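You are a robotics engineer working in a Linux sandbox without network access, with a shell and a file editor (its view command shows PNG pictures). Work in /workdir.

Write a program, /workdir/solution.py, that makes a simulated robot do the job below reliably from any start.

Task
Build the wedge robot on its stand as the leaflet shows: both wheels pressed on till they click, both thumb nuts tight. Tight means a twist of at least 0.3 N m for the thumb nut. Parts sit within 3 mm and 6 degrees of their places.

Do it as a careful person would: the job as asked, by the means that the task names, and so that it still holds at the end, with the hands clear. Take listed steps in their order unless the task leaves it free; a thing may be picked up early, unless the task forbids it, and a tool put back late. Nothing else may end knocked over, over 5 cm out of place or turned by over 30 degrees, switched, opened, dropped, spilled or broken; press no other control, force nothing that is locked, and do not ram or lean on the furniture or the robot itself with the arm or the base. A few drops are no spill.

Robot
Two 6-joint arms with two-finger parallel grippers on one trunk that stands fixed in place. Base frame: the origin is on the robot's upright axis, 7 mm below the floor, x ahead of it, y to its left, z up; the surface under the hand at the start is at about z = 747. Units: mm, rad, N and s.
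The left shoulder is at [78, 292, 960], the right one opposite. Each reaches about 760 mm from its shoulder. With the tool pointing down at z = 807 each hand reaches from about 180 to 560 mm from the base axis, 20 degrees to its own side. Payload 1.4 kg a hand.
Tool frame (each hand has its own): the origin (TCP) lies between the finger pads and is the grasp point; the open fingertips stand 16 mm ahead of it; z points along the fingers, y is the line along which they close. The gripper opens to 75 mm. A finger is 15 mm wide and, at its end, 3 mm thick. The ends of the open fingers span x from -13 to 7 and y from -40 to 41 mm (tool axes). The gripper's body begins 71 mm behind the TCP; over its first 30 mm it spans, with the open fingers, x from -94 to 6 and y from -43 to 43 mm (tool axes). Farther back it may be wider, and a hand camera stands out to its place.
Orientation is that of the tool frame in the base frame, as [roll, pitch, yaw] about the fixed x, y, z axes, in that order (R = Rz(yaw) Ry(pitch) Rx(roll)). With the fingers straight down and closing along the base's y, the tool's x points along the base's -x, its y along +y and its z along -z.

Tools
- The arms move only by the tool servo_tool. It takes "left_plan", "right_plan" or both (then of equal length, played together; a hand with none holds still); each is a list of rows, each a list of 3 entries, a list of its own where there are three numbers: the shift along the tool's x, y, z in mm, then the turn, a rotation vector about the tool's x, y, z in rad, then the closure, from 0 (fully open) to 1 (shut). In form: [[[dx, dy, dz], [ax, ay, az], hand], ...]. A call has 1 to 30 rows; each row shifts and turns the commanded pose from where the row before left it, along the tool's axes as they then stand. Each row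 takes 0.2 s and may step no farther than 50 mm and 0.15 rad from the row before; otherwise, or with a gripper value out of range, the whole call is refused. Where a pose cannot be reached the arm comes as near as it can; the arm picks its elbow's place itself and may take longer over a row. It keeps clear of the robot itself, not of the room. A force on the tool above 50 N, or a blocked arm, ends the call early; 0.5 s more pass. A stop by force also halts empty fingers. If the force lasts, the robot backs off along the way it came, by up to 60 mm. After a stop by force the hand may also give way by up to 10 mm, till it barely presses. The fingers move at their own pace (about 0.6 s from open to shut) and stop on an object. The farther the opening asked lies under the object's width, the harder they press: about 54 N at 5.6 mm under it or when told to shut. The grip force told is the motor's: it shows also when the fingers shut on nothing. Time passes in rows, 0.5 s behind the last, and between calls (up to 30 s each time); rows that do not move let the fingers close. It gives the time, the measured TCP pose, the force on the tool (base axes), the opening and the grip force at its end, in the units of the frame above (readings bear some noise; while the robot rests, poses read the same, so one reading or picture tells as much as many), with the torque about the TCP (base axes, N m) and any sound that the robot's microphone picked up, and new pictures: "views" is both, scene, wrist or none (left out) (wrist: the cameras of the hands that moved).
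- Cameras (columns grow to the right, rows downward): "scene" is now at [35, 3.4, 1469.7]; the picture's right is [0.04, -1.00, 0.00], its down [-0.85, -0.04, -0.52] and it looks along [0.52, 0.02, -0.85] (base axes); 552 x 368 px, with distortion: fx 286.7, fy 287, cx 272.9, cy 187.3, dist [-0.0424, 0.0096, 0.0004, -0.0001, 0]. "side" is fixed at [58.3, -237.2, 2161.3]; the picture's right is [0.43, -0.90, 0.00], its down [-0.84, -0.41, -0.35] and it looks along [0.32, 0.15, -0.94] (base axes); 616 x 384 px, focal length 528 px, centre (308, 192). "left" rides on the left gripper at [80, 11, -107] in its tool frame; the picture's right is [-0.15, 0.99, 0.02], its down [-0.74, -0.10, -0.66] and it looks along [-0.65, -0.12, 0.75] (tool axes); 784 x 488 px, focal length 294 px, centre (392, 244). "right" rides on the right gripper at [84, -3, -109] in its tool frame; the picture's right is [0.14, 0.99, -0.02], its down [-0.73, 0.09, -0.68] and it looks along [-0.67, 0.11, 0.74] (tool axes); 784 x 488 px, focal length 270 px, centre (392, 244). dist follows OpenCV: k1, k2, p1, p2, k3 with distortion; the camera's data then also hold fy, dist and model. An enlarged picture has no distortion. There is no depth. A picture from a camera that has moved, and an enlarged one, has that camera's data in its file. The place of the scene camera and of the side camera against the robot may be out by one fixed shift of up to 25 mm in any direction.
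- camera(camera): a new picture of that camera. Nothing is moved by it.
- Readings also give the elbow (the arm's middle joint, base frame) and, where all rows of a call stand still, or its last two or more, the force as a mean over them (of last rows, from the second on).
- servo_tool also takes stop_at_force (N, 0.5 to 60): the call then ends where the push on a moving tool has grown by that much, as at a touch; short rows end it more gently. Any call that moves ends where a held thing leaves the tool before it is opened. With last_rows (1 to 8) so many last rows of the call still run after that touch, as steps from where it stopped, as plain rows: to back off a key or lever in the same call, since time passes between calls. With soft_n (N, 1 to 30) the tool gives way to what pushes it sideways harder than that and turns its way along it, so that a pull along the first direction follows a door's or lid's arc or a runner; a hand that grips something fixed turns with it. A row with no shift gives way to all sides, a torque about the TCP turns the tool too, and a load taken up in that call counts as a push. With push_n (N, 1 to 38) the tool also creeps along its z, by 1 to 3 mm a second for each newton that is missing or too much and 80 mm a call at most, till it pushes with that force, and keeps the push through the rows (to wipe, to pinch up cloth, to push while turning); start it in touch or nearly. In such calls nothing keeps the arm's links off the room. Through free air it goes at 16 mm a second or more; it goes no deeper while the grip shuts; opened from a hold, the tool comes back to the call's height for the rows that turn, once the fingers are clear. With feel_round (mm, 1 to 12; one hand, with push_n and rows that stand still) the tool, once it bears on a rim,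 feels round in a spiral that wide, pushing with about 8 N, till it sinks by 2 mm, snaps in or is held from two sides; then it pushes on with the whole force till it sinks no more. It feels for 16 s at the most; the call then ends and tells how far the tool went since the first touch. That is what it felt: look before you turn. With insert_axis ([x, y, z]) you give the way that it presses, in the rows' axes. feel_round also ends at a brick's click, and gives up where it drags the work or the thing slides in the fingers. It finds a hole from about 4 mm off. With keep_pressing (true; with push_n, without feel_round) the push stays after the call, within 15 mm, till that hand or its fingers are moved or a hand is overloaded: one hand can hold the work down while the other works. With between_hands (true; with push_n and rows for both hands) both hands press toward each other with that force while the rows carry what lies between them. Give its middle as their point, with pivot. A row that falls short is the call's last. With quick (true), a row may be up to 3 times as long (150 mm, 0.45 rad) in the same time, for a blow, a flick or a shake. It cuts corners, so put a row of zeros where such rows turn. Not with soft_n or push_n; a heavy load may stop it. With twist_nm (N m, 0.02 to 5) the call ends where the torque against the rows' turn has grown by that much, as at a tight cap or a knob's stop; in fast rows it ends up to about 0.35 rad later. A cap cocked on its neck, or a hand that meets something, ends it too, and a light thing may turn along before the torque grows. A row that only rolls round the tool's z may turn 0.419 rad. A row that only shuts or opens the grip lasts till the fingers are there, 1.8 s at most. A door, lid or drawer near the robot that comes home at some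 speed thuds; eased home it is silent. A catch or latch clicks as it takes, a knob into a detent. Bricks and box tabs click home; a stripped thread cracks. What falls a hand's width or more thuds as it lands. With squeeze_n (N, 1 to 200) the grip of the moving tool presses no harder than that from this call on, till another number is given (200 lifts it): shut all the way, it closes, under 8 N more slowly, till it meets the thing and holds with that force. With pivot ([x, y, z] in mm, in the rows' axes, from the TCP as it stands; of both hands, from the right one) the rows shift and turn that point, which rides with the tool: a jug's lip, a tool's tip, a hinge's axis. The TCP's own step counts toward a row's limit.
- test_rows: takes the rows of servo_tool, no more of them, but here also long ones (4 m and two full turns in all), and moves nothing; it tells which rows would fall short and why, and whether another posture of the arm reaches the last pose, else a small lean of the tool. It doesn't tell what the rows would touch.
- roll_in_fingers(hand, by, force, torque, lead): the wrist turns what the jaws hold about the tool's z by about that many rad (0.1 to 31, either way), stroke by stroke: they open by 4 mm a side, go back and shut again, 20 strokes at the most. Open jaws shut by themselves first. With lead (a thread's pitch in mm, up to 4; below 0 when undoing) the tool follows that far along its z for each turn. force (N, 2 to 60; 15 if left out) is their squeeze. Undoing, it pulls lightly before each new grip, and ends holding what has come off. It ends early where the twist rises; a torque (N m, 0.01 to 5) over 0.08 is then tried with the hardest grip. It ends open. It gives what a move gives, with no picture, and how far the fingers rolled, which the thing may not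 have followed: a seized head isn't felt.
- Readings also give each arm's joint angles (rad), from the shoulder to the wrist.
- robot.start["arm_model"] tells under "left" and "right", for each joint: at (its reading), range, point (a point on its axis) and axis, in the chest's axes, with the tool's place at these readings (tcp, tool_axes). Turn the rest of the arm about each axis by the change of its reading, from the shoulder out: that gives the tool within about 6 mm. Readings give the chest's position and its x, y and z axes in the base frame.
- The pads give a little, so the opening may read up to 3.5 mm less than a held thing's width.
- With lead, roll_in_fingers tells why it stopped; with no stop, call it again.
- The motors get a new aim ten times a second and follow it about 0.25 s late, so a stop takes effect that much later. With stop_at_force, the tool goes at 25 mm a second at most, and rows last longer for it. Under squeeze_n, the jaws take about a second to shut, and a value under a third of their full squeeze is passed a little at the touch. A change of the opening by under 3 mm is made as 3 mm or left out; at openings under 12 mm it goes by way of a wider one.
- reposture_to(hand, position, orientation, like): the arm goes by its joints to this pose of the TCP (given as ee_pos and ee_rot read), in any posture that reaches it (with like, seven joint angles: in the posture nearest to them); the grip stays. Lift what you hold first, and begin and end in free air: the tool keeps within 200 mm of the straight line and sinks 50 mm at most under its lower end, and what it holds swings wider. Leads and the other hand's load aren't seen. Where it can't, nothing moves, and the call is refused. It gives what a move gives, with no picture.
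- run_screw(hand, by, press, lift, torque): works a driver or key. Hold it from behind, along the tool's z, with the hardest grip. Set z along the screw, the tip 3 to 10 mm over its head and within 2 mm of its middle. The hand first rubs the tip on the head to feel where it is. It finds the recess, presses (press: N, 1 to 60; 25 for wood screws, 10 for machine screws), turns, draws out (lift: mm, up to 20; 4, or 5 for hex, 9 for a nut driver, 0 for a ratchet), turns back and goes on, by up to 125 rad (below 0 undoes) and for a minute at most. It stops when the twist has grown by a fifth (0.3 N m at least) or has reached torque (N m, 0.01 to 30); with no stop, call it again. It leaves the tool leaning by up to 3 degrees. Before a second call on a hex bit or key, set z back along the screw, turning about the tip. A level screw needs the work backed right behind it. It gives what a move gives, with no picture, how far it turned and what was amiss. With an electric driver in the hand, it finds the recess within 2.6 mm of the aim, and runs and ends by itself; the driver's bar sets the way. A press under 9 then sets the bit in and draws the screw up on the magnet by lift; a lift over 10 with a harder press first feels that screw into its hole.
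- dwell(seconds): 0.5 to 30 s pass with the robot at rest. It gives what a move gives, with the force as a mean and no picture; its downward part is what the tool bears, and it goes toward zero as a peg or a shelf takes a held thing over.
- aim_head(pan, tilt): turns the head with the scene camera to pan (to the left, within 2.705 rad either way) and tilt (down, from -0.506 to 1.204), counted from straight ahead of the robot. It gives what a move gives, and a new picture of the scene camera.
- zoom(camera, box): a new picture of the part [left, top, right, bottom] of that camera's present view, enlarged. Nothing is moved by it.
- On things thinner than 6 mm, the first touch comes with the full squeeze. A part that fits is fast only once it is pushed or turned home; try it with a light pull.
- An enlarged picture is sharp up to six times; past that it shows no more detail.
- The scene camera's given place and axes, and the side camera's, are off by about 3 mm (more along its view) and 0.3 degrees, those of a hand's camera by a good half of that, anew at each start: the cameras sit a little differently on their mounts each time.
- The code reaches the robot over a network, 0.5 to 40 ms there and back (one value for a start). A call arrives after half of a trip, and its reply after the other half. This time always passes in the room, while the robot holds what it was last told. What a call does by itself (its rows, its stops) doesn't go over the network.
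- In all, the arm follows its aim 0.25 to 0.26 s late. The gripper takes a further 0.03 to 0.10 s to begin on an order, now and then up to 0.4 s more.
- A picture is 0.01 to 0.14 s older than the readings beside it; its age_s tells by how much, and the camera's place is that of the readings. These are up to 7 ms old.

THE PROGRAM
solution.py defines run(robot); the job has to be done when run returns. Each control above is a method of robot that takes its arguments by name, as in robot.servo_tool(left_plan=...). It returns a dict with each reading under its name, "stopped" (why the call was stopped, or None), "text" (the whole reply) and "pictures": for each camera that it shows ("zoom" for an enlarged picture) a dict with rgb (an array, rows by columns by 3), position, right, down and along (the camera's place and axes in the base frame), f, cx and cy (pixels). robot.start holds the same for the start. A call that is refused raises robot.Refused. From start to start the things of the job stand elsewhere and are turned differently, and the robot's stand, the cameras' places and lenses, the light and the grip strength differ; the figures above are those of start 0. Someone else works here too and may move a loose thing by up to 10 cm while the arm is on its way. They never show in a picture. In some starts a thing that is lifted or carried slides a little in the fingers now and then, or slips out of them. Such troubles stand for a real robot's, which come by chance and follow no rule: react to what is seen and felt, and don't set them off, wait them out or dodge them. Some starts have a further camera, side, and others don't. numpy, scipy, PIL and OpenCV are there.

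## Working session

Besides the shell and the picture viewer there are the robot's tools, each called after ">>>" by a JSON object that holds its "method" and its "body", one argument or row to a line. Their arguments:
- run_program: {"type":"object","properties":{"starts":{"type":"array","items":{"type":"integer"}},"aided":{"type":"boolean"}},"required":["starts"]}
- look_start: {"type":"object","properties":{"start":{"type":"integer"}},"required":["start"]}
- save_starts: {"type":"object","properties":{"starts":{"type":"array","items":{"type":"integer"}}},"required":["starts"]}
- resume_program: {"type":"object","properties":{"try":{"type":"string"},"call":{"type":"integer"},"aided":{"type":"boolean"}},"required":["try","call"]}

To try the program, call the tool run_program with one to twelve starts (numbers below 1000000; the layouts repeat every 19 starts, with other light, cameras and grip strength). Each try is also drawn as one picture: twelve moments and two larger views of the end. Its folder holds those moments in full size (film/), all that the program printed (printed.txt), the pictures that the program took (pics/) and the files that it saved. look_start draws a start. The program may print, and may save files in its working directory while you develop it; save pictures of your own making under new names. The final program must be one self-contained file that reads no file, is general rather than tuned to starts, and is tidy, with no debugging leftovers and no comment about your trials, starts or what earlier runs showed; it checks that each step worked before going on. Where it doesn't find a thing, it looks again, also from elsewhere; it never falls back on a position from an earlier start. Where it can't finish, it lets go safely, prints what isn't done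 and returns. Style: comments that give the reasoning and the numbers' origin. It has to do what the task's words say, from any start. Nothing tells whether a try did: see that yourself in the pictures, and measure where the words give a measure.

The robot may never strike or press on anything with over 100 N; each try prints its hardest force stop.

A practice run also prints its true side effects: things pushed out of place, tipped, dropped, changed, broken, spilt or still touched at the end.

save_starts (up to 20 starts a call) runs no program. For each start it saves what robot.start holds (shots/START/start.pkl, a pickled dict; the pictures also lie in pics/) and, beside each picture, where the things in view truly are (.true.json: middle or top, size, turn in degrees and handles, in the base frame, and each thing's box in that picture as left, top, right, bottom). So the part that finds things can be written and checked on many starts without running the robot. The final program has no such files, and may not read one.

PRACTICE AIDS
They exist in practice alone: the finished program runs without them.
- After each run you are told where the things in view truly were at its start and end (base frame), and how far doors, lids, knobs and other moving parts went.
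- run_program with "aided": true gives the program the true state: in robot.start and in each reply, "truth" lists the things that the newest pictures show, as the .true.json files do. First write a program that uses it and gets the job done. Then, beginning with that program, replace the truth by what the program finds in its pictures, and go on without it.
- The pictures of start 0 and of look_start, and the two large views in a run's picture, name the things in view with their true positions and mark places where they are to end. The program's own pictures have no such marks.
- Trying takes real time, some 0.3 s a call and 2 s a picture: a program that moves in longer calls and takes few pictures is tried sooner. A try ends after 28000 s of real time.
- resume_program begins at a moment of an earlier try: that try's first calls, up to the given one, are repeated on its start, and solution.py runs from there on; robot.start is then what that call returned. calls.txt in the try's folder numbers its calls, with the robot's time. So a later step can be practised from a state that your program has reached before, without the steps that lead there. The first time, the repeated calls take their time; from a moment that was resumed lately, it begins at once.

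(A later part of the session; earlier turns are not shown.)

>>> {"method": "run_program", "body": {
  "starts": [2,21],
  "aided": true
}}

```text
start 2: the program ran to its end; ended at 245 s after 121 calls; force stops 0; side effects: none; picture: runs/014_start2/film.png
truly, at the start (base frame, mm): gear motor middle [392.0, 50.0, 757.0], turned 102.0 degrees; gear motor middle [437.0, -214.0, 757.0], turned -100.0 degrees; battery pack middle [358.0, 183.0, 757.0], turned -55.0 degrees; radio receiver middle [388.0, -435.0, 756.0], turned -170.0 degrees; front ramp middle [458.0, 253.0, 762.0], turned -5.0 degrees; top plate middle [524.0, -336.0, 757.0], turned 99.0 degrees; robot wheel middle [287.0, 112.0, 770.0], turned 121.0 degrees; robot wheel middle [341.0, -304.0, 770.0], turned 8.0 degrees; thumb nut middle [363.0, -246.0, 754.0], turned 140.0 degrees; thumb nut middle [244.0, 101.0, 754.0], turned 126.0 degrees; robot chassis middle [419.0, -70.0, 788.0], turned -82.0 degrees; wedge work board middle [409.0, -71.0, 755.0], turned -82.0 degrees
truly, at the end (base frame, mm): gear motor middle [392.0, 50.0, 757.0], turned 102.0 degrees; gear motor middle [437.0, -214.0, 757.0], turned -100.0 degrees; battery pack middle [358.0, 183.0, 757.0], turned -55.0 degrees; radio receiver middle [388.0, -435.0, 756.0], turned -170.0 degrees; front ramp middle [458.0, 253.0, 762.0], turned -5.0 degrees; top plate middle [524.0, -336.0, 757.0], turned 99.0 degrees; robot wheel middle [287.0, 112.0, 770.0], turned 121.0 degrees; robot wheel middle [341.0, -304.0, 770.0], turned 8.0 degrees; thumb nut middle [363.0, -246.0, 754.0], turned 140.0 degrees; thumb nut middle [244.0, 101.0, 754.0], turned 126.0 degrees; robot chassis middle [419.0, -70.0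, 788.0], turned -82.0 degrees; wedge work board middle [409.0, -71.0, 755.0], turned -82.0 degrees; wedge robot leaflet middle [739.0, -4.0, 870.0], turned -69.0 degrees

start 21: the program ran to its end; ended at 243 s after 121 calls; force stops 0; side effects: none; picture: runs/014_start21/film.png
truly, at the start (base frame, mm): gear motor middle [392.0, 50.0, 757.0], turned 102.0 degrees; gear motor middle [437.0, -214.0, 757.0], turned -100.0 degrees; battery pack middle [358.0, 182.0, 757.0], turned -55.0 degrees; radio receiver middle [388.0, -436.0, 756.0], turned -170.0 degrees; front ramp middle [458.0, 253.0, 762.0], turned -5.0 degrees; top plate middle [524.0, -336.0, 757.0], turned 99.0 degrees; robot wheel middle [287.0, 112.0, 770.0], turned 121.0 degrees; robot wheel middle [341.0, -304.0, 770.0], turned 8.0 degrees; thumb nut middle [363.0, -246.0, 754.0], turned 140.0 degrees; thumb nut middle [244.0, 101.0, 754.0], turned 126.0 degrees; robot chassis middle [419.0, -70.0, 788.0], turned -82.0 degrees; wedge work board middle [409.0, -71.0, 755.0], turned -82.0 degrees
truly, at the end (base frame, mm): gear motor middle [392.0, 50.0, 757.0], turned 102.0 degrees; gear motor middle [437.0, -214.0, 757.0], turned -100.0 degrees; battery pack middle [358.0, 182.0, 757.0], turned -55.0 degrees; radio receiver middle [388.0, -436.0, 756.0], turned -170.0 degrees; front ramp middle [458.0, 253.0, 762.0], turned -5.0 degrees; top plate middle [524.0, -336.0, 757.0], turned 99.0 degrees; robot wheel middle [287.0, 112.0, 770.0], turned 121.0 degrees; robot wheel middle [341.0, -304.0, 770.0], turned 8.0 degrees; thumb nut middle [363.0, -246.0, 754.0], turned 140.0 degrees; thumb nut middle [244.0, 101.0, 754.0], turned 126.0 degrees; robot chassis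 middle [419.0, -70.0, 788.0], turned -82.0 degrees; wedge work board middle [409.0, -71.0, 755.0], turned -82.0 degrees; wedge robot leaflet middle [739.0, -4.0, 870.0], turned -69.0 degrees
```

```bash
cd /workdir && cat runs/014_start2/dev.txt; tail -4 runs/014_start21/dev.txt; head -12 runs/014_start21/dev.txt
```

```text
[4] rest [ 0.6 -9.8 12.5  1.4 -3.1 -2. ] [-2.2  2.4  0.8] [-0.1  1.   0. ]
[5] rest [  0.8 -10.   12.8   1.3  -3.1  -1.8] [-2.2  2.5  0.8] [-0.1  0.7  0.1]
[6] rest [  0.8 -10.   12.8   1.3  -3.1  -1.8] [-2.2  2.5  0.8] [-1.3  1.  -0.4]
[7] rest [  0.8 -10.   12.8   1.3  -3.1  -1.8] [-2.2  2.5  0.8] [-1.1  1.1 -0.6]
[9] cmd   2 [ 3.4 -6.5 12.9 -1.  -1.8 -1.9] [-1.4  3.1 -0.7] [-4.6  2.  -1.5]
[10] cmd   4 [ 2.6 -4.9 16.1 -2.3 -2.8  0.9] [-1.9  3.3 -2.2] [-1.1  0.5  0.1]
[11]   dwell [ 2.6 -4.9 15.8 -2.  -2.8  0.9] [-1.9  3.3 -2.1] [0.1 0.7 0.2]
[12]   dwell [ 2.6 -4.9 15.8 -2.  -2.8  0.9] [-1.9  3.3 -2.1] [-1.1  0.9 -0.5]
[13]   dwell [ 2.6 -4.9 15.8 -2.  -2.8  0.9] [-1.9  3.3 -2.1] [-1.1  0.4 -0.1]
[14] cmd   6 [ 3.4 -2.7 14.3  1.9 -1.3  2.7] [-2.3  3.8 -2.7] [-0.4  0.2 -0.2]
[15] cmd   8 [ 4.  -1.2 17.2  3.8 -2.1  0.8] [-3.3  4.9 -4.2] [-3.5  2.3 -0.8]
[16] cmd  10 [ 5.5 -2.6 22.8  0.1 -1.9  2.3] [-3.3  5.7 -5. ] [ 2.6 -1.4  0.1]
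[17]   dwell [ 6.5  3.5 12.5 11.3  5.9  8.7] [-3.8  5.2 -5. ] [-1.   0.4  0.8]
[18]   dwell [ 6.5  3.5 12.5 11.3  5.9  8.7] [-3.8  5.2 -5. ] [-1.3  1.4 -0.7]
[19]   dwell [ 6.5  3.5 12.5 11.3  5.9  8.7] [-3.8  5.2 -5. ] [-0.6  0.8 -0.6]
[20] cmd  12 [ 9.7  3.2 15.8  8.7  9.  10. ] [-3.4  6.1 -5.7] [-0.1  0.3  0.2]
[21] cmd  14 [13.4  9.5 14.9 16.  13.6 13.4] [-4.4  7.9 -8.2] [-1.2  0.4  0.3]
[22] cmd  16 [13.3  9.8 18.7 13.3 12.2 13.5] [-4.6  8.3 -9.3] [-1.4 -0.3 -0.4]
[23] cmd  20 [15.4 11.4 21.4 16.6 16.5 13.5] [ -5.9   9.4 -10.7] [ 3.1 -2.  -0.1]
[24]   dwell [15.6 12.4 21.8 16.8 16.5 14. ] [ -6.    9.6 -11.2] [0.4 0.1 0. ]
[25]   dwell [15.6 12.4 21.8 16.8 16.5 14. ] [ -6.    9.6 -11.2] [-0.1  0.1  0.5]
[26]   dwell [15.6 12.4 21.8 16.8 16.5 14. ] [ -6.    9.6 -11.2] [ 0.3 -0.3  0. ]
[27] cmd  24 [20.8 16.1 26.4 17.2 21.5 18. ] [ -6.4  11.7 -13.9] [-0.5  0.3  0.2]
[28] cmd  20 [18.3 17.3 23.4 18.7 20.  17.4] [ -6.6  10.8 -13.7] [-0.6  0.3  0.1]
[29]   dwell [18.1 17.6 23.1 18.8 20.  17.2] [ -6.6  10.7 -13.7] [-1.  -0.3 -0.3]
[30]   dwell [18.1 17.6 23.1 18.8 20.  17.2] [ -6.6  10.7 -13.7] [-0.7  0.3 -0.2]
[31]   dwell [18.1 17.6 23.1 18.8 20.  17.2] [ -6.6  10.7 -13.7] [-0.5  0.8  0.4]
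[32] cmd  16 [15.8 17.6 21.1 17.  18.  16.1] [ -6.2   9.6 -13.2] [-0.8 -0.1  0.2]
[33] cmd  12 [13.8 15.5 14.8 14.6 15.  14.7] [ -4.4   7.9 -10.7] [-0.8  0.5 -0.5]
[34] cmd   8 [ 7.5 15.6  8.  15.8 10.  12.2] [-4.3  5.4 -9. ] [0.4 0.7 0.3]
[35] cmd   4 [ 4.5 11.5  5.2  6.2  4.6  3.9] [-2.1  3.1 -6.4] [-0.2 -1.7  0.1]
[36]   dwell [ 4.5 11.5  5.5  5.8  4.6  3.9] [-2.1  3.1 -6.5] [ 1.1  0.1 -0.3]
[37]   dwell [ 4.5 11.5  5.5  5.8  4.6  3.9] [-2.1  3.1 -6.5] [ 2.3 -0.6 -0.8]
[38]   dwell [ 4.5 11.5  5.5  5.8  4.6  3.9] [-2.1  3.1 -6.5] [ 0.4 -0.4 -0.3]
[39] cmd   0 [ 0.6  6.2 -2.   4.5  1.1  2.8] [-0.6  0.6 -2.2] [ 1.2 -0.5  0.1]
[40] cmd  -4 [-3.3  1.9 -4.9  0.2 -2.7 -1.4] [ 0.3 -1.5  0.5] [ 2.8 -1.2  0.7]
[41] cmd  -8 [ -8.6   1.8 -10.3   0.1  -8.   -4.8] [ 0.5 -3.6  2. ] [ 0.  -0.5 -0.8]
[61] plain [-2.44 -1.37  4.45 -1.58 -3.17  0.2  -0.93 -0.04 -0.6 ] [2.81 9.06 6.1  2.86 1.2  3.09 1.17 1.12 2.69]
[81] slow [-3.72 -0.4   3.02  0.85 -1.46 -1.45 -1.72 -0.61 -0.67] [2.48 7.01 3.67 3.31 1.26 4.24 0.82 1.07 2.52]
[101] decay [-4.41  5.86 -6.03  4.14 -3.62 -4.39 -0.78 -1.3  -1.  ] [1.09 2.81 4.08 2.16 0.97 1.79 0.38 0.69 0.72]
[121] decay_slow [ -2.93   9.99 -10.65   1.84  -2.64  -2.72   0.86  -1.76  -1.49] [1.82 2.03 3.85 2.65 0.83 2.02 0.76 0.57 0.76]
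[61] plain [-3.55 -3.73  7.91 -3.1  -2.47  0.48 -1.62 -0.31 -0.48] [3.15 7.85 3.93 3.05 1.29 3.14 0.76 1.32 2.58]
[81] slow [-3.33 -4.47  8.78 -3.52 -0.09 -0.13 -1.89 -0.51 -0.38] [2.47 8.45 6.72 4.08 1.35 3.83 1.   1.09 2.24]
[101] decay [-4.09  2.25  0.2   1.14 -2.17 -4.26 -1.43 -0.97 -1.06] [1.11 2.6  4.07 3.23 1.68 1.49 0.33 0.29 0.84]
[121] decay_slow [-3.59  4.63  4.01 -7.09 -2.71 -2.21 -0.47 -1.17 -2.96] [1.06 1.59 4.54 4.74 1.56 1.9  0.59 0.35 1.01]
[4] rest [ -2.5 -11.4  15.1  -4.7  -5.1  -8.9] [-2.4  1.   0.9] [-0.1  0.9 -0.8]
[5] rest [ -2.2 -11.3  14.9  -4.6  -5.1  -8.6] [-2.3  1.1  0.9] [-1.5  1.3  0. ]
[6] rest [ -2.2 -11.3  14.9  -4.6  -5.1  -8.6] [-2.3  1.1  0.9] [-1.4  1.1 -0.5]
[7] rest [ -2.2 -11.3  14.9  -4.6  -5.1  -8.6] [-2.3  1.1  0.9] [-0.9  0.2 -0.2]
[9] cmd   2 [-0.  -3.9  9.4  0.9 -3.7 -4. ] [-1.9  1.9 -0.9] [-0.6  0.4  0. ]
[10] cmd   4 [ 0.4 -4.2 16.3 -5.6 -3.6 -3.6] [-2.   2.2 -2.5] [0.6 0.1 0.5]
[11]   dwell [ 0.4 -4.2 16.3 -5.6 -3.6 -3.6] [-2.   2.2 -2.5] [ 0.4 -1.2  0.4]
[12]   dwell [ 0.4 -4.2 16.3 -5.6 -3.6 -3.6] [-2.   2.2 -2.5] [ 0.9 -0.8  1. ]
[13]   dwell [ 0.4 -4.2 16.3 -5.6 -3.6 -3.6] [-2.   2.2 -2.5] [ 1.3  0.8 -0.4]
[14] cmd   6 [ 0.7 -3.2 16.7 -0.2 -1.5  2. ] [-3.1  2.9 -3.1] [-1.1  1.  -0.3]
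[15] cmd   8 [ 2.  -2.3 17.8  0.5 -1.7  1.9] [-3.2  3.7 -3.8] [0.1 0.3 0.3]
[16] cmd  10 [ 3.7  4.9 10.1 12.7  2.4  1.2] [-4.3  4.5 -5. ] [-0.2 -0.1  0.3]
```

```bash
cd /workdir && ls src dev tools runs && wc -l src/* dev/* && cat src/a_geom.py src/b_shape.py
```

```text
dev:
base0.py
hands0.py
harness.py
models.py
x1.py
x2.py
x3.py
x4.py
x5.py

runs:
002_start0
003_start0
004_start0
005_start15
005_start2
006_start15
006_start2
007_start2
008_start18
008_start4
009_start18
009_start2
010_start2
011_start2
012_start2
013_start2
014_start2
014_start21

src:
a_geom.py
b_shape.py
c_parts.py
d_view.py
e_arm.py
f_cal.py
g_kit.py
h_bench.py

tools:
build.sh
lib.py
logv.py
lst.py
mont.py
show.py
   98 src/a_geom.py
  149 src/b_shape.py
  122 src/c_parts.py
  240 src/d_view.py
  214 src/e_arm.py
  143 src/f_cal.py
   67 src/g_kit.py
  109 src/h_bench.py
   74 dev/base0.py
  109 dev/hands0.py
   72 dev/harness.py
  104 dev/models.py
   31 dev/x1.py
   23 dev/x2.py
    4 dev/x3.py
   29 dev/x4.py
   21 dev/x5.py
 1609 total
from functools import lru_cache
from itertools import product

import cv2
import numpy as np
from scipy.optimize import least_squares
from scipy.spatial import ConvexHull
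from scipy.spatial.transform import Rotation

# ---------------------------------------------------------------- geometry

DEG = np.pi / 180
EX, EY, EZ = np.eye(3)
norm = np.linalg.norm


def rotv(v):
    return cv2.Rodrigues(np.asarray(v, float))[0]


def rot_log(R):
    return Rotation.from_matrix(R).as_rotvec()


def rz(angle):
    return rotv([0, 0, angle])


def unit(v):
    v = np.asarray(v, float)
    return v / (norm(v, axis=-1, keepdims=True) + 1e-12)


def wrap(angle):
    return (angle + np.pi) % (2 * np.pi) - np.pi


def pose(R=None, p=(0, 0, 0)):
    T = np.eye(4)
    if R is not None:
        T[:3, :3] = R
    T[:3, 3] = p
    return T


def shift(*p):
    return pose(None, p)


def turn(*v):
    return pose(rotv(v))


def inv(T):
    return pose(T[:3, :3].T, -T[:3, :3].T @ T[:3, 3])


def apply(T, points):
    return np.asarray(points, float) @ T[:3, :3].T + T[:3, 3]


def as_pose(six):
    """A pose from a shift and a rotation vector."""
    return pose(rotv(six[3:]), six[:3])


def as_six(T):
    return np.r_[T[:3, 3], rot_log(T[:3, :3])]


def between(a, b):
    """The least rotation that takes direction a to direction b."""
    axis = np.cross(a, b)
    return rotv(unit(axis) * np.arctan2(norm(axis), np.dot(a, b)))


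def angle_between(a, b):
    return np.arctan2(norm(np.cross(a, b)), np.dot(a, b))


def heading(v):
    return np.arctan2(v[1], v[0])


def rowdot(a, b):
    return np.einsum('...i,...i->...', a, b)


def corners_of(xs, ys, zs):
    return np.array(list(product(xs, ys, zs)), float)


def straight(a, b, step):
    """Poses from a (left out) to b, at most step mm or a two-hundredth as many rad apart."""
    move = as_six(inv(a) @ b)
    count = int(max(norm(move[:3]), 200 * norm(move[3:])) / step) + 1
    return [a @ as_pose(move * (i + 1) / count) for i in range(count)]


# ------------------------------------------------------------ edge models

# A tone is a mix of R, G and B that is higher inside an edge than outside it,
# whatever lies behind (wood, table, chassis, fingers). ANY takes any contrast.
ANY = (0, 0, 0)
BLUE = (-.8, 0, .8)
GREEN = (-.6, 1.2, -.6)
RED = (.7, -1, .3)
YELLOW = (.4, .4, -.8)
LIGHT = (.58, .58, .58)
DARK = (-.58, -.58, -.58)
CORNER, MARK, ROUND = 0, 1, 2


class Shape:
    """A part as points along its edges, and as convex solids that hide things.

    A CORNER joins two faces and may be rounded off, a MARK lies on a face or in
    a hollow, and a ROUND edge is a cylinder's outline, which moves with the eye.
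    """

    def __init__(self, step=2.0):
        self.step = step
        self.rows = []
        self.solids = []
        self.hulls = []

    def add(self, at, along, face1, face2, out, kind, radius=0., tone=ANY, weight=1.):
        count = len(at)
        columns = (at, along, face1, face2, out, tone, (kind, radius, weight))
        self.rows.append(np.stack([np.broadcast_to(np.asarray(c, float), (count, 3)) for c in columns], 1))

    def line(self, a, b, face1, face2, out, kind, **style):
        a, b = np.asarray(a, float), np.asarray(b, float)
        count = max(1, int(norm(b - a) / self.step + .137))
        at = a + np.outer((np.arange(count) + .5) / count, b - a)
        self.add(at, unit(b - a), face1, face2, out, kind, **style)

    def solid(self, corners, slack=.12):
        corners = np.asarray(corners, float)
        planes = np.unique(np.round(ConvexHull(corners).equations, 5), axis=0)
        planes[:, 3] += slack
        self.solids.append(planes)
        self.hulls.append(corners)

    def prism(self, outline, lo, hi, frame=np.eye(4), stands=False, hides=True, **style):
        """An anticlockwise outline drawn along z. If it stands on a face, its foot is a hollow edge."""
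        R = frame[:3, :3]
        foot, top = (apply(frame, [(x, y, z) for x, y in outline]) for z in (lo, hi))
        sides = unit(np.cross(np.roll(foot, -1, 0) - foot, R[:, 2]))
        for i, side in enumerate(sides):
            j = (i + 1) % len(foot)
            self.line(top[i], top[j], side, R[:, 2], side, CORNER, **style)
            self.line(foot[j], top[j], side, sides[j], side, CORNER, **style)
            if stands:
                self.line(foot[i], foot[j], side, R[:, 2], side - R[:, 2], MARK,
                          tone=style.get('tone', ANY), weight=.5)
            else:
                self.line(foot[i], foot[j], side, -R[:, 2], side, CORNER, **style)
        if hides:
            self.solid(np.vstack([foot, top]), .12 + .42 * style.get('radius', 0))

    def box(self, xs, ys, zs, **style):
        (x0, x1), (y0, y1) = sorted(xs), sorted(ys)
        self.prism([(x0, y0), (x1, y0), (x1, y1), (x0, y1)], *zs, **style)

    def loop(self, radii, z, frame, facing, kind, **style):
        """A closed curve round z, on a face that looks up (facing 1) or down (-1)."""
        R = frame[:3, :3]
        if np.isscalar(radii):
            radii = np.full(max(14, 2 * int(np.pi * radii / self.step + .137)), radii)
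        angles = np.arange(len(radii)) * 2 * np.pi / len(radii)
        at = apply(frame, np.c_[radii * np.cos(angles), radii * np.sin(angles), 0 * angles + z])
        along = unit(np.roll(at, -1, 0) - np.roll(at, 1, 0))
        out = np.cross(along, R[:, 2])
        self.add(at, along, out if kind == CORNER else facing * R[:, 2], facing * R[:, 2], out, kind, **style)

    def cylinder(self, r, lo, hi, frame=np.eye(4), ends=(-1, 1), radius=0., **style):
        axis = frame[:3, 2]
        a, b = apply(frame, [(0, 0, lo + radius), (0, 0, hi - radius)])
        for sense in (1, -1):
            self.line(a, b, axis, axis, sense * axis, ROUND, radius=r, **style)
        for end in ends:
            self.loop(r, hi if end > 0 else lo, frame, end, CORNER, radius=radius, **style)
        self.drum(r, lo, hi, frame, .12 + .42 * radius)

    def drum(self, r, lo, hi, frame=np.eye(4), slack=.12):
        angles = np.arange(20) * np.pi / 10
        self.solid(apply(frame, [(r * np.cos(a), r * np.sin(a), z) for a in angles for z in (lo, hi)]), slack)

    def patch(self, outline, z, trim=0., **style):
        """Paint on a face that looks up; trim leaves its rounded corners out."""
        corners = np.array([(x, y, z) for x, y in outline], float)
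        for a, b in zip(corners, np.roll(corners, -1, 0)):
            along = unit(b - a)
            self.line(a + trim * along, b - trim * along, EZ, EZ, np.cross(along, EZ), MARK, **style)

    def finish(self, scale=1.):
        table = np.concatenate(self.rows) if self.rows else np.zeros((0, 7, 3))
        self.at, self.along, self.face1, self.face2, self.out, self.tone = table[:, :6].transpose(1, 0, 2).copy()
        self.kind, self.radius, self.weight = table[:, 6].T.copy()
        self.at *= scale
        self.radius *= scale
        self.solids = [planes * (1, 1, 1, scale) for planes in self.solids]
        self.hulls = [corners * scale for corners in self.hulls]
        self.corners = np.vstack(self.hulls)
        self.middle = (self.corners.min(0) + self.corners.max(0)) / 2
        self.reach = norm(self.corners - self.middle, axis=1).max()
        return self

    def hides(self, points, eye):
        """Which of these points the solids hide from the eye (all in the part's frame)."""
        hidden = np.zeros(len(points), bool)
        for planes in self.solids:
            near = points @ planes[:, :3].T + planes[:, 3]
            far = planes[:, :3] @ eye + planes[:, 3]
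            cross = near / np.where(near == far, 1e-9, near - far)
            enter = np.where(near > far, cross, 0).max(1)
            leave = np.where(near < far, cross, 1).min(1)
            hidden |= (np.maximum(enter, 0) < np.minimum(leave, 1)) & ~((near > 0) & (far > 0)).any(1)
        return hidden

    def gap(self, points):
        """About how far these points (part's frame) are outside the part."""
        return np.min([(points @ planes[:, :3].T + planes[:, 3]).max(1) for planes in self.solids], axis=0)

    def seen_from(self, eye):
        """The visible edge points: place, direction, outward side, tone, weight and number."""
        look = unit(eye - self.at)
        open1, open2 = rowdot(look, self.face1), rowdot(look, self.face2)
        corner, mark, round_ = (self.kind == k for k in (CORNER, MARK, ROUND))
        outline = corner & (open1 * open2 <= 0)
        crease = corner & (open1 > 0) & (open2 > 0)
        bisector = self.face1 + self.face2
        across = unit(np.cross(self.along, look))
        out = np.where(outline[:, None], across * np.sign(rowdot(across, bisector))[:, None], self.out)
        out[crease] = unit(bisector[crease])
        out[round_] = unit(np.cross(self.out[round_], look[round_]))
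        # A rounded corner is a thin cylinder set in from the sharp one.
        inset = corner[:, None] * bisector / (1.001 + rowdot(self.face1, self.face2))[:, None]
        at = self.at + self.radius[:, None] * (out - inset)
        # Gloss on a rounded crease blurs its place, so such creases count less.
        weight = self.weight / np.where(crease, 1 + (2.5 * self.radius) ** 2, 1)
        keep = np.flatnonzero(outline | crease | round_ | (mark & (open1 > .1) & (open2 > .1)))
        keep = keep[~self.hides(at[keep] + .2 * look[keep], eye)]
        tone = self.tone * ~crease[:, None]
        return at[keep], self.along[keep], out[keep], tone[keep], weight[keep], keep
```

```bash
cd /workdir && cat src/c_parts.py src/d_view.py
```

```text
# ------------------------------------------------------------- the parts

def chassis_shape(scale):
    s = Shape(3.)
    body = dict(radius=.5, stands=True)
    s.box((-70, 70), (-75, 75), (0, 4), radius=.5, weight=.5)
    s.box((-70, 70), (-75, -52.1), (4, 15.8), **body)
    s.box((-67, 67), (72, 75), (4, 27.8), **body)
    s.box((-9, 9), (53.1, 72), (4, 27.7), **body)
    for d in (1, -1):
        for ys, top in (((-50, 28.5), 27.8), ((28.5, 39.5), 9), ((39.5, 75), 27.8)):
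            s.box((d * 67, d * 70), ys, (4, top), **body)
        s.box((d * 20, d * 17), (19.4, 48.6), (4, 12), **body)
        for e in (1, -1):
            s.box((d * 20, d * 67), (34 + e * 11.6, 34 + e * 14.6), (4, 12), **body)
        for x, long, wide in ((-22, 28.6, 15.6), (40, 14.6, 12.6)):
            s.box((x + d * long, x + d * (long + 3)), (-19 - wide, -13 + wide), (4, 11), **body)
            s.box((x - long, x + long), (-16 + d * wide, -16 + d * (wide + 3)), (4, 11), **body)
    for x, y, foot, top in ((48, -63, 16, 27), (-48, -63, 16, 27), (0, -63, 16, 43), (0, 63, 28, 43)):
        s.cylinder(3, foot, top - 1.5, shift(x, y, 0), ends=(), weight=.3 if x else 1)
        s.loop(1.9, top, shift(x, y, 0), 1, MARK)
    return s.finish(scale)



ALONG_X = pose(np.c_[EY, EZ, EX])


def motor_shape(scale):
    """x runs out along the shaft from the gearbox's face."""
    s = Shape(1.5)
    s.box((-19.9, 0), (-10.95, 10.95), (-10.95, 10.95), radius=1.)
    s.cylinder(11, -42.3, -19.9, ALONG_X, ends=())
    s.cylinder(10.6, -45.6, -42.3, ALONG_X, ends=(-1,), radius=.6, tone=DARK)
    spokes = np.array([rotv(k * np.pi / 20 * EX) @ EY for k in range(40)])
    for x, tone in ((-42.3, DARK), (-19.9, BLUE)):
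        s.add(11 * spokes + x * EX, np.cross(EX, spokes), spokes, spokes, EX, MARK, tone=tone, weight=.7)
    s.cylinder(4.5, 0, 6, ALONG_X, ends=(1,), weight=.6)
    s.cylinder(3, 6, 17.9, ALONG_X, ends=(1,), radius=.6)
    return s.finish(scale)


def wheel_shape(scale):
    """The bore opens toward -x; the dished face looks along +x."""
    s = Shape(1.5)
    s.cylinder(24, -8, 8, ALONG_X, radius=3.4, tone=DARK, weight=.5)
    for end in (-1, 1):
        s.loop(16.27, 8 * end, ALONG_X, end, MARK, tone=YELLOW, weight=2)
    s.loop(4.3, -8, ALONG_X, -1, MARK, weight=.5)
    return s.finish(scale)


def nut_shape(scale):
    s = Shape(1.25)
    upright = np.eye(4)
    lobes = 13.9 + np.cos(np.arange(72) * np.pi / 6)
    s.loop(lobes, 15, upright, 1, CORNER, tone=BLUE)
    s.loop(lobes, 4.8, upright, -1, CORNER, tone=BLUE)
    s.loop(4.95, 15.35, upright, 1, MARK, tone=YELLOW, weight=2)
    s.loop(3.3, 15.35, upright, 1, MARK, tone=DARK)
    s.drum(12.8, 4.8, 15, slack=.4)
    s.drum(9, 0, 4.8)
    pair = [(d * x, e * y, z) for d in (1, -1) for e in (1, -1) for z in (4.8, 15)
            for x, y in ((14.8, 1.2), (13.3, 3.5), (11, 5.8))]
    for k in range(3):
        s.solid(apply(turn(0, 0, k * np.pi / 3), pair), .4)
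    return s.finish(scale)


def labelled_box(scale, long, wide, high, radius, label, tone):
    s = Shape(1.5)
    s.box((-long, long), (-wide, wide), (0, high), radius=radius, tone=tone)
    s.patch(np.array([(-1, -1), (1, -1), (1, 1), (-1, 1)]) * label, high, 3., tone=LIGHT)
    return s.finish(scale)


def plate_shape(scale):
    s = Shape(2.)
    s.box((-69.9, 69.9), (-75, 75), (0, 4.2), tone=DARK, weight=.5)
    s.box((-31.7, 31.7), (-6.65, 6.65), (4.2, 20.5), stands=True, tone=RED)
    stripe = np.array([(-56.1, 24.95), (-46.76, 24.95), (-32.3, 39.33), (-41.63, 39.33)])
    for d in (1, -1):
        s.loop(3.7, 4.2, shift(0, d * 63, 0), 1, MARK, weight=.5)
        for k in range(6):
            s.patch(d * (stripe + (18.66 * k, 0)), 4.2, .7, tone=YELLOW)
    return s.finish(scale)


def ramp_shape(scale):
    """The origin is the top of the middle hole."""
    s = Shape(2.)
    s.prism([(-62, -31), (-12.3, -31), (-12, 0), (-62, -30.2)], -70, 70, ALONG_X)
    s.box((-70, 70), (-12, 10.5), (-11.9, 0))
    s.prism([(-51.7, -23.9), (-13.2, -.7), (-13.2, -.5), (-51.7, -.5)], -6.75, 6.75, ALONG_X, tone=RED, weight=1.5)
    for x in (-48, 0, 48):
        s.loop(3.4, 0, shift(x, 0, 0), 1, MARK, tone=DARK, weight=2.5)
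    return s.finish(scale)


@lru_cache(None)
def finger_shape(opening):
    """The fingers' outline as the hand's camera sees it, in the tool's frame."""
    s = Shape(1.5)
    style = dict(radius=1.5, tone=DARK)
    for d in (1, -1):
        tip, knee, root, heel, back, flat_a, flat_b, end_a, end_b = np.array(
            [(6.56, 3.46, 15.3), (6.56, 8.15, -10.9), (6.56, 17.4, -33), (-7.16, 0, 16.3), (-45.3, 1.9, -27),
             (-6.16, 0, 16.3), (5.56, 0, 16.3), (6.56, .9, 16.3), (6.56, 2.56, 16.3)]
        ) * (1, d, 1) + d * opening / 2 * EY
        thin, thick, slope = unit((0, 5 * d, 1)), unit((0, 2.3 * d, 1)), unit((-44, 0, 40))
        s.line(tip, knee, EX, thin, thin, CORNER, **style)
        s.line(knee, root, EX, thick, thick, CORNER, **style)
        s.line(heel, back, slope, -d * EY, slope, CORNER, **style)
        s.line(flat_a, flat_b, EZ, -d * EY, EZ, CORNER, weight=2, **style)
        s.line(end_a, end_b, EZ, EX, EZ, CORNER, weight=3, **style)
        cuts = [[(x, d * (opening / 2 + y), z) for x in (rear, 6.56) for y in (inner, outer)]
                for z, rear, inner, outer in ((16.3, -7.16, 0, 3.46), (-10.9, -31, 1.2, 8.15), (-60, -74, 3, 29))]
        s.solid(cuts[0] + cuts[1], .9)
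        s.solid(cuts[1] + cuts[2], .9)
    return s.finish()


# ---------------------------------------------------- pictures and fitting

class View:
    """A picture without distortion, and the pose T of its camera."""

    def __init__(self, picture, T=None):
        self.rgb = np.ascontiguousarray(picture['rgb'])
        self.height, self.width = self.rgb.shape[:2]
        self.f = picture['f']
        # The given centre counts from a pixel's corner, arrays from its middle.
        self.centre = np.array([picture['cx'], picture['cy']]) - .5
        self.T = camera_pose(picture) if T is None else T
        self.covered = np.zeros(self.rgb.shape[:2], np.uint8)
        self.blurs = {}

    def blurred(self, sigma):
        if sigma not in self.blurs:
            self.blurs[sigma] = cv2.GaussianBlur(self.rgb.astype(np.float32), (0, 0), sigma)
        return self.blurs[sigma]

    def pixels(self, local):
        return self.centre + self.f * local[..., :2] / np.maximum(local[..., 2:], 5)

    def project(self, points):
        return self.pixels(apply(inv(self.T), points))

    def ray(self, pixel):
        flat = (np.asarray(pixel, float) - self.centre) / self.f
        return unit(np.concatenate([flat, np.ones(flat.shape[:-1] + (1,))], -1) @ self.T[:3, :3].T)

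    def on_level(self, pixel, z):
        ray = self.ray(pixel)
        return self.T[:3, 3] + ray * (z - self.T[2, 3]) / np.minimum(ray[..., 2:], -1e-3)

    def pixels_per_mm(self, point):
        return self.f / max(apply(inv(self.T), point)[2], 20)

    def shows(self, pixels, margin=3):
        u, v = np.round(pixels).astype(int).T
        inside = (u >= margin) & (v >= margin) & (u < self.width - margin) & (v < self.height - margin)
        return inside & (self.covered[v.clip(0, self.height - 1), u.clip(0, self.width - 1)] == 0)

    def cover(self, corners, margin=0):
        """Blank out a convex body, with a margin in pixels."""
        hull = cv2.convexHull(np.round(self.project(corners)).clip(-2e4, 2e4).astype(np.int32))
        cv2.fillConvexPoly(self.covered, hull, 1)
        if margin >= 1:
            cv2.polylines(self.covered, [hull], True, 1, int(2 * margin))


def camera_pose(picture):
    axes = np.array([picture['right'], picture['down'], picture['along']], float).T
    return pose(Rotation.from_matrix(axes).as_matrix(), picture['position'])


class Edges:
    """Where a part's edges would lie in a view, with the part at pose T."""

    def __init__(self, view, shape, T, others=()):
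        self.view = view
        eye = view.T[:3, 3]
        at, along, out, tone, weight, index = shape.seen_from(apply(inv(T), eye))
        to_camera = inv(view.T) @ T
        local = apply(to_camera, at)
        keep = view.shows(view.pixels(local)) & (local[:, 2] > 20)
        for other, place in others:
            back = inv(place)
            keep[keep] = ~other.hides(apply(back @ T, at[keep]), apply(back, eye))
        self.share = weight[keep].sum() / max(weight.sum(), 1e-9)
        self.at, self.tone, self.index, local = at[keep], tone[keep], index[keep], local[keep]
        R = to_camera[:3, :3]
        self.pixel = view.pixels(local)
        self.zoom = view.f / local[:, 2]
        run = (view.pixels(local + .01 * along[keep] @ R.T) - self.pixel) * 100
        self.run = unit(run)
        normal = self.run[:, ::-1] * (1, -1)
        outward = rowdot(view.pixels(local + .01 * out[keep] @ R.T) - self.pixel, normal)
        self.normal = normal * np.where(outward < 0, -1, 1)[:, None]
        # An edge that points at the eye crowds its points together; they then count less.
        self.spacing = norm(run, axis=1) * shape.step
        self.weight = weight[keep] * np.minimum(1, norm(run, axis=1) / self.zoom) * shape.step
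        pull = np.c_[self.normal, -rowdot(self.normal, local[:, :2]) / local[:, 2]] * self.zoom[:, None] @ R
        self.slope = np.c_[pull, np.cross(self.at, pull)]

    def search(self, span, keep=4):
        """The strongest steps of colour within span pixels across each point: offsets and strengths."""
        stride = 1. if span < 14 else 2.
        image = self.view.blurred(.8 * stride)
        count = int(np.ceil(span / stride)) + 2
        offsets = np.arange(-count, count + 1) * stride
        grid = self.pixel[:, None] + offsets[None, :, None] * self.normal[:, None]
        aside = (self.run * np.clip(self.spacing / 5, .5, 2)[:, None])[:, None]
        profile = np.mean([cv2.remap(image, (grid + k * aside).astype(np.float32), None, cv2.INTER_LINEAR,
                                     borderMode=cv2.BORDER_REPLICATE) for k in (-2, -1, 0, 1, 2)], axis=0)
        fall = profile[:, :-2] - profile[:, 2:]
        size = norm(fall, axis=2)
        toned = rowdot(fall, self.tone[:, None])
        strength = np.where(self.tone.any(1)[:, None], np.minimum(size, 2.5 * toned), size)
        before, mid, after = strength[:, :-2], strength[:, 1:-1], strength[:, 2:]
        contrast = mid / (profile[:, 2:-2].max(2) + 30)
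        # 4 % is what grain and wood figure reach; from 20 % on an edge is beyond doubt.
        score = np.where((mid >= before) & (mid > after), np.clip((contrast - .04) / .16, 0, 1.5), 0)
        place = offsets[2:-2] + stride * .5 * (after - before) / np.maximum(2 * mid - before - after, 1e-6)
        best = np.argsort(-score, axis=1)[:, :keep]
        score = np.take_along_axis(score, best, 1)
        mid = np.take_along_axis(mid, best, 1) * (score > 0)
        place = np.where(score > 0, np.take_along_axis(place, best, 1), 1e3)
        # Sharpening puts a faint echo some three pixels beside each strong edge.
        beside = np.abs(place[:, :, None] - place[:, None]) < 5 * stride
        echo = (beside & (mid[:, :, None] < .3 * mid[:, None])).any(2)
        return np.where(echo, 1e3, place), np.sqrt(np.minimum(score, 1)) * ~echo


class Fit:
    """A fitted pose, the share of its edges that were found, and how much edge (mm) was in view."""

    def __init__(self, T, support=0., length=0., information=None):
        self.T, self.support, self.length, self.information = T, support, length, information


def belief(mm, rad, frame=np.eye(4)):
    """Information on a small move of a part, from spreads along the axes of a frame given in the part's."""
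    R, p = frame[:3, :3], frame[:3, 3]
    change = np.zeros((6, 6))
    change[:3, :3] = change[3:, 3:] = R.T
    change[:3, 3:] = R.T @ np.cross(p, np.eye(3))
    spread = np.r_[np.broadcast_to(mm, 3), np.broadcast_to(rad, 3)]
    return change.T @ np.diag(spread ** -2.) @ change


def fit(views, shape, T, prior, span=3., others=(), expected=None):
    """Move a part from T till its edges lie on the views'. They are sought within span mm."""
    expected = T if expected is None else expected
    information, support, length = prior, 0., 0.
    while True:
        last = span < .45
        slopes, places, strengths, weights, widths, errors = [], [], [], [], [], []
        for view in views:
            edges = Edges(view, shape, T, others)
            if len(edges.at) < 3:
                continue
            place, strength = edges.search(np.clip(span * np.median(edges.zoom), 3, 45))
            slopes.append(edges.slope)
            places.append(place)
            strengths.append(strength)
            weights.append(edges.weight)
            widths.append(np.maximum(span * edges.zoom * .5, .9))
            # An edge is good to 0.3 pixel and 0.08 mm of model, and errs alike over some 8 mm.
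            errors.append(np.hypot(.3, .08 * edges.zoom))
        if not slopes:
            return Fit(T, 0., 0., prior)
        slope, place, strength, weight, width, error = (
            np.concatenate(x) for x in (slopes, places, strengths, weights, widths, errors))
        off = -as_six(inv(T) @ expected)
        move, rows = np.zeros(6), np.arange(len(place))
        for narrowing in (1.5, 1.2, 1, .85, .7, .7):
            miss = place - (slope @ move)[:, None]
            trust = strength / (1 + (miss / (width[:, None] * narrowing)) ** 2) ** 2
            pick = trust.argmax(1)
            w = trust[rows, pick] * weight / 8 / error ** 2
            information = prior + slope.T @ (slope * w[:, None])
            move = np.linalg.solve(information, slope.T @ (w * place[rows, pick]) - prior @ off)
        T = T @ as_pose(move)
        if last:
            hit = np.abs(place - (slope @ move)[:, None]) < 3 * error[:, None]
            length = weight.sum()
            support = (weight * (hit * np.minimum(1, 2 * strength)).max(1)).sum() / length
            return Fit(T, support, length / len(views), information)
        span *= .55


class Matcher:
    """Slides a part's edges over a coarse copy of a view, to come within fit's span."""

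    def __init__(self, view, point, grain):
        self.view = view
        self.cell = max(1., grain * view.pixels_per_mm(point))
        size = (int(view.width / self.cell), int(view.height / self.cell))
        self.factor = np.array(size) / (view.width, view.height)
        small = cv2.GaussianBlur(cv2.resize(view.rgb, size, interpolation=cv2.INTER_AREA).astype(np.float32),
                                 (0, 0), .6)
        level = small.max(2, keepdims=True) + 30
        self.du, self.dv = (cv2.Sobel(small, cv2.CV_32F, a, 1 - a) / (4 * level) for a in (1, 0))
        self.blank = cv2.resize(view.covered, size, interpolation=cv2.INTER_NEAREST) > 0
        self.maps = {}

    def response(self, tone, sector):
        key = (tone, sector if any(tone) else sector % 8)
        if key not in self.maps:
            c, s = np.cos(sector * np.pi / 8), np.sin(sector * np.pi / 8)
            across, along = -(c * self.du + s * self.dv), c * self.dv - s * self.du
            if any(tone):
                strength = across @ np.array(tone) - np.abs(along @ np.array(tone))
            else:
                strength = norm(across, axis=2) - 1.5 * norm(along, axis=2)
            strength = np.maximum(strength, 0).astype(np.float32)
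            strength = strength / (strength + .12)
            strength[self.blank] = .15
            self.maps[key] = np.pad(cv2.GaussianBlur(strength, (0, 0), .7), 1, constant_values=.15)
        return self.maps[key]

    def slide(self, shape, T, span, others=(), level=False):
        """The best score within span mm across the view, and the pose for it (at T's height if level)."""
        view = self.view
        edges = Edges(view, shape, T, others)
        if len(edges.at) < 8:
            return 0., T
        middle = apply(T, shape.middle)
        count = int(np.ceil(span * view.pixels_per_mm(middle) / self.cell))
        steps = np.arange(-count, count + 1)
        some = slice(None, None, 1 + len(edges.at) // 350)
        cells = np.round((edges.pixel[some] + .5) * self.factor + .5).astype(int)
        sectors = np.round(heading(edges.normal[some].T) * 8 / np.pi).astype(int) % 16
        weight = edges.weight[some]
        kinds, kind = np.unique(np.c_[edges.tone[some], sectors], axis=0, return_inverse=True)
        total = np.zeros((len(steps), len(steps)))
        for k, row in enumerate(kinds):
            response = self.response(tuple(row[:3]), int(row[3]))
            these = kind.ravel() == k
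            u = (cells[these, 0, None] + steps).clip(0, response.shape[1] - 1)
            v = (cells[these, 1, None] + steps).clip(0, response.shape[0] - 1)
            total += np.tensordot(weight[these], response[v[:, :, None], u[:, None, :]], 1)
        v, u = np.unravel_index(total.argmax(), total.shape)
        pixel = view.project(middle) + steps[[u, v]] / self.factor
        eye = view.T[:3, 3]
        if level:
            moved = shift(*(view.on_level(pixel, middle[2]) - middle)) @ T
        else:
            moved = shift(*eye) @ pose(between(middle - eye, view.ray(pixel))) @ shift(*-eye) @ T
        return total.max() / weight.sum(), moved


def seek(view, shape, guesses, prior, span, others=(), level=False, grain=1.2, tries=3):
    """Fit the most promising of several rough poses, each first slid by up to span mm."""
    matcher = Matcher(view, apply(guesses[0], shape.middle), grain)
    slid = sorted((matcher.slide(shape, T, span, others, level) for T in guesses), key=lambda s: -s[0])
    fits = [fit([view], shape, T, prior, 2.5 * grain, others) for _, T in slid[:tries]]
    return max(fits, key=lambda f: f.support)
```

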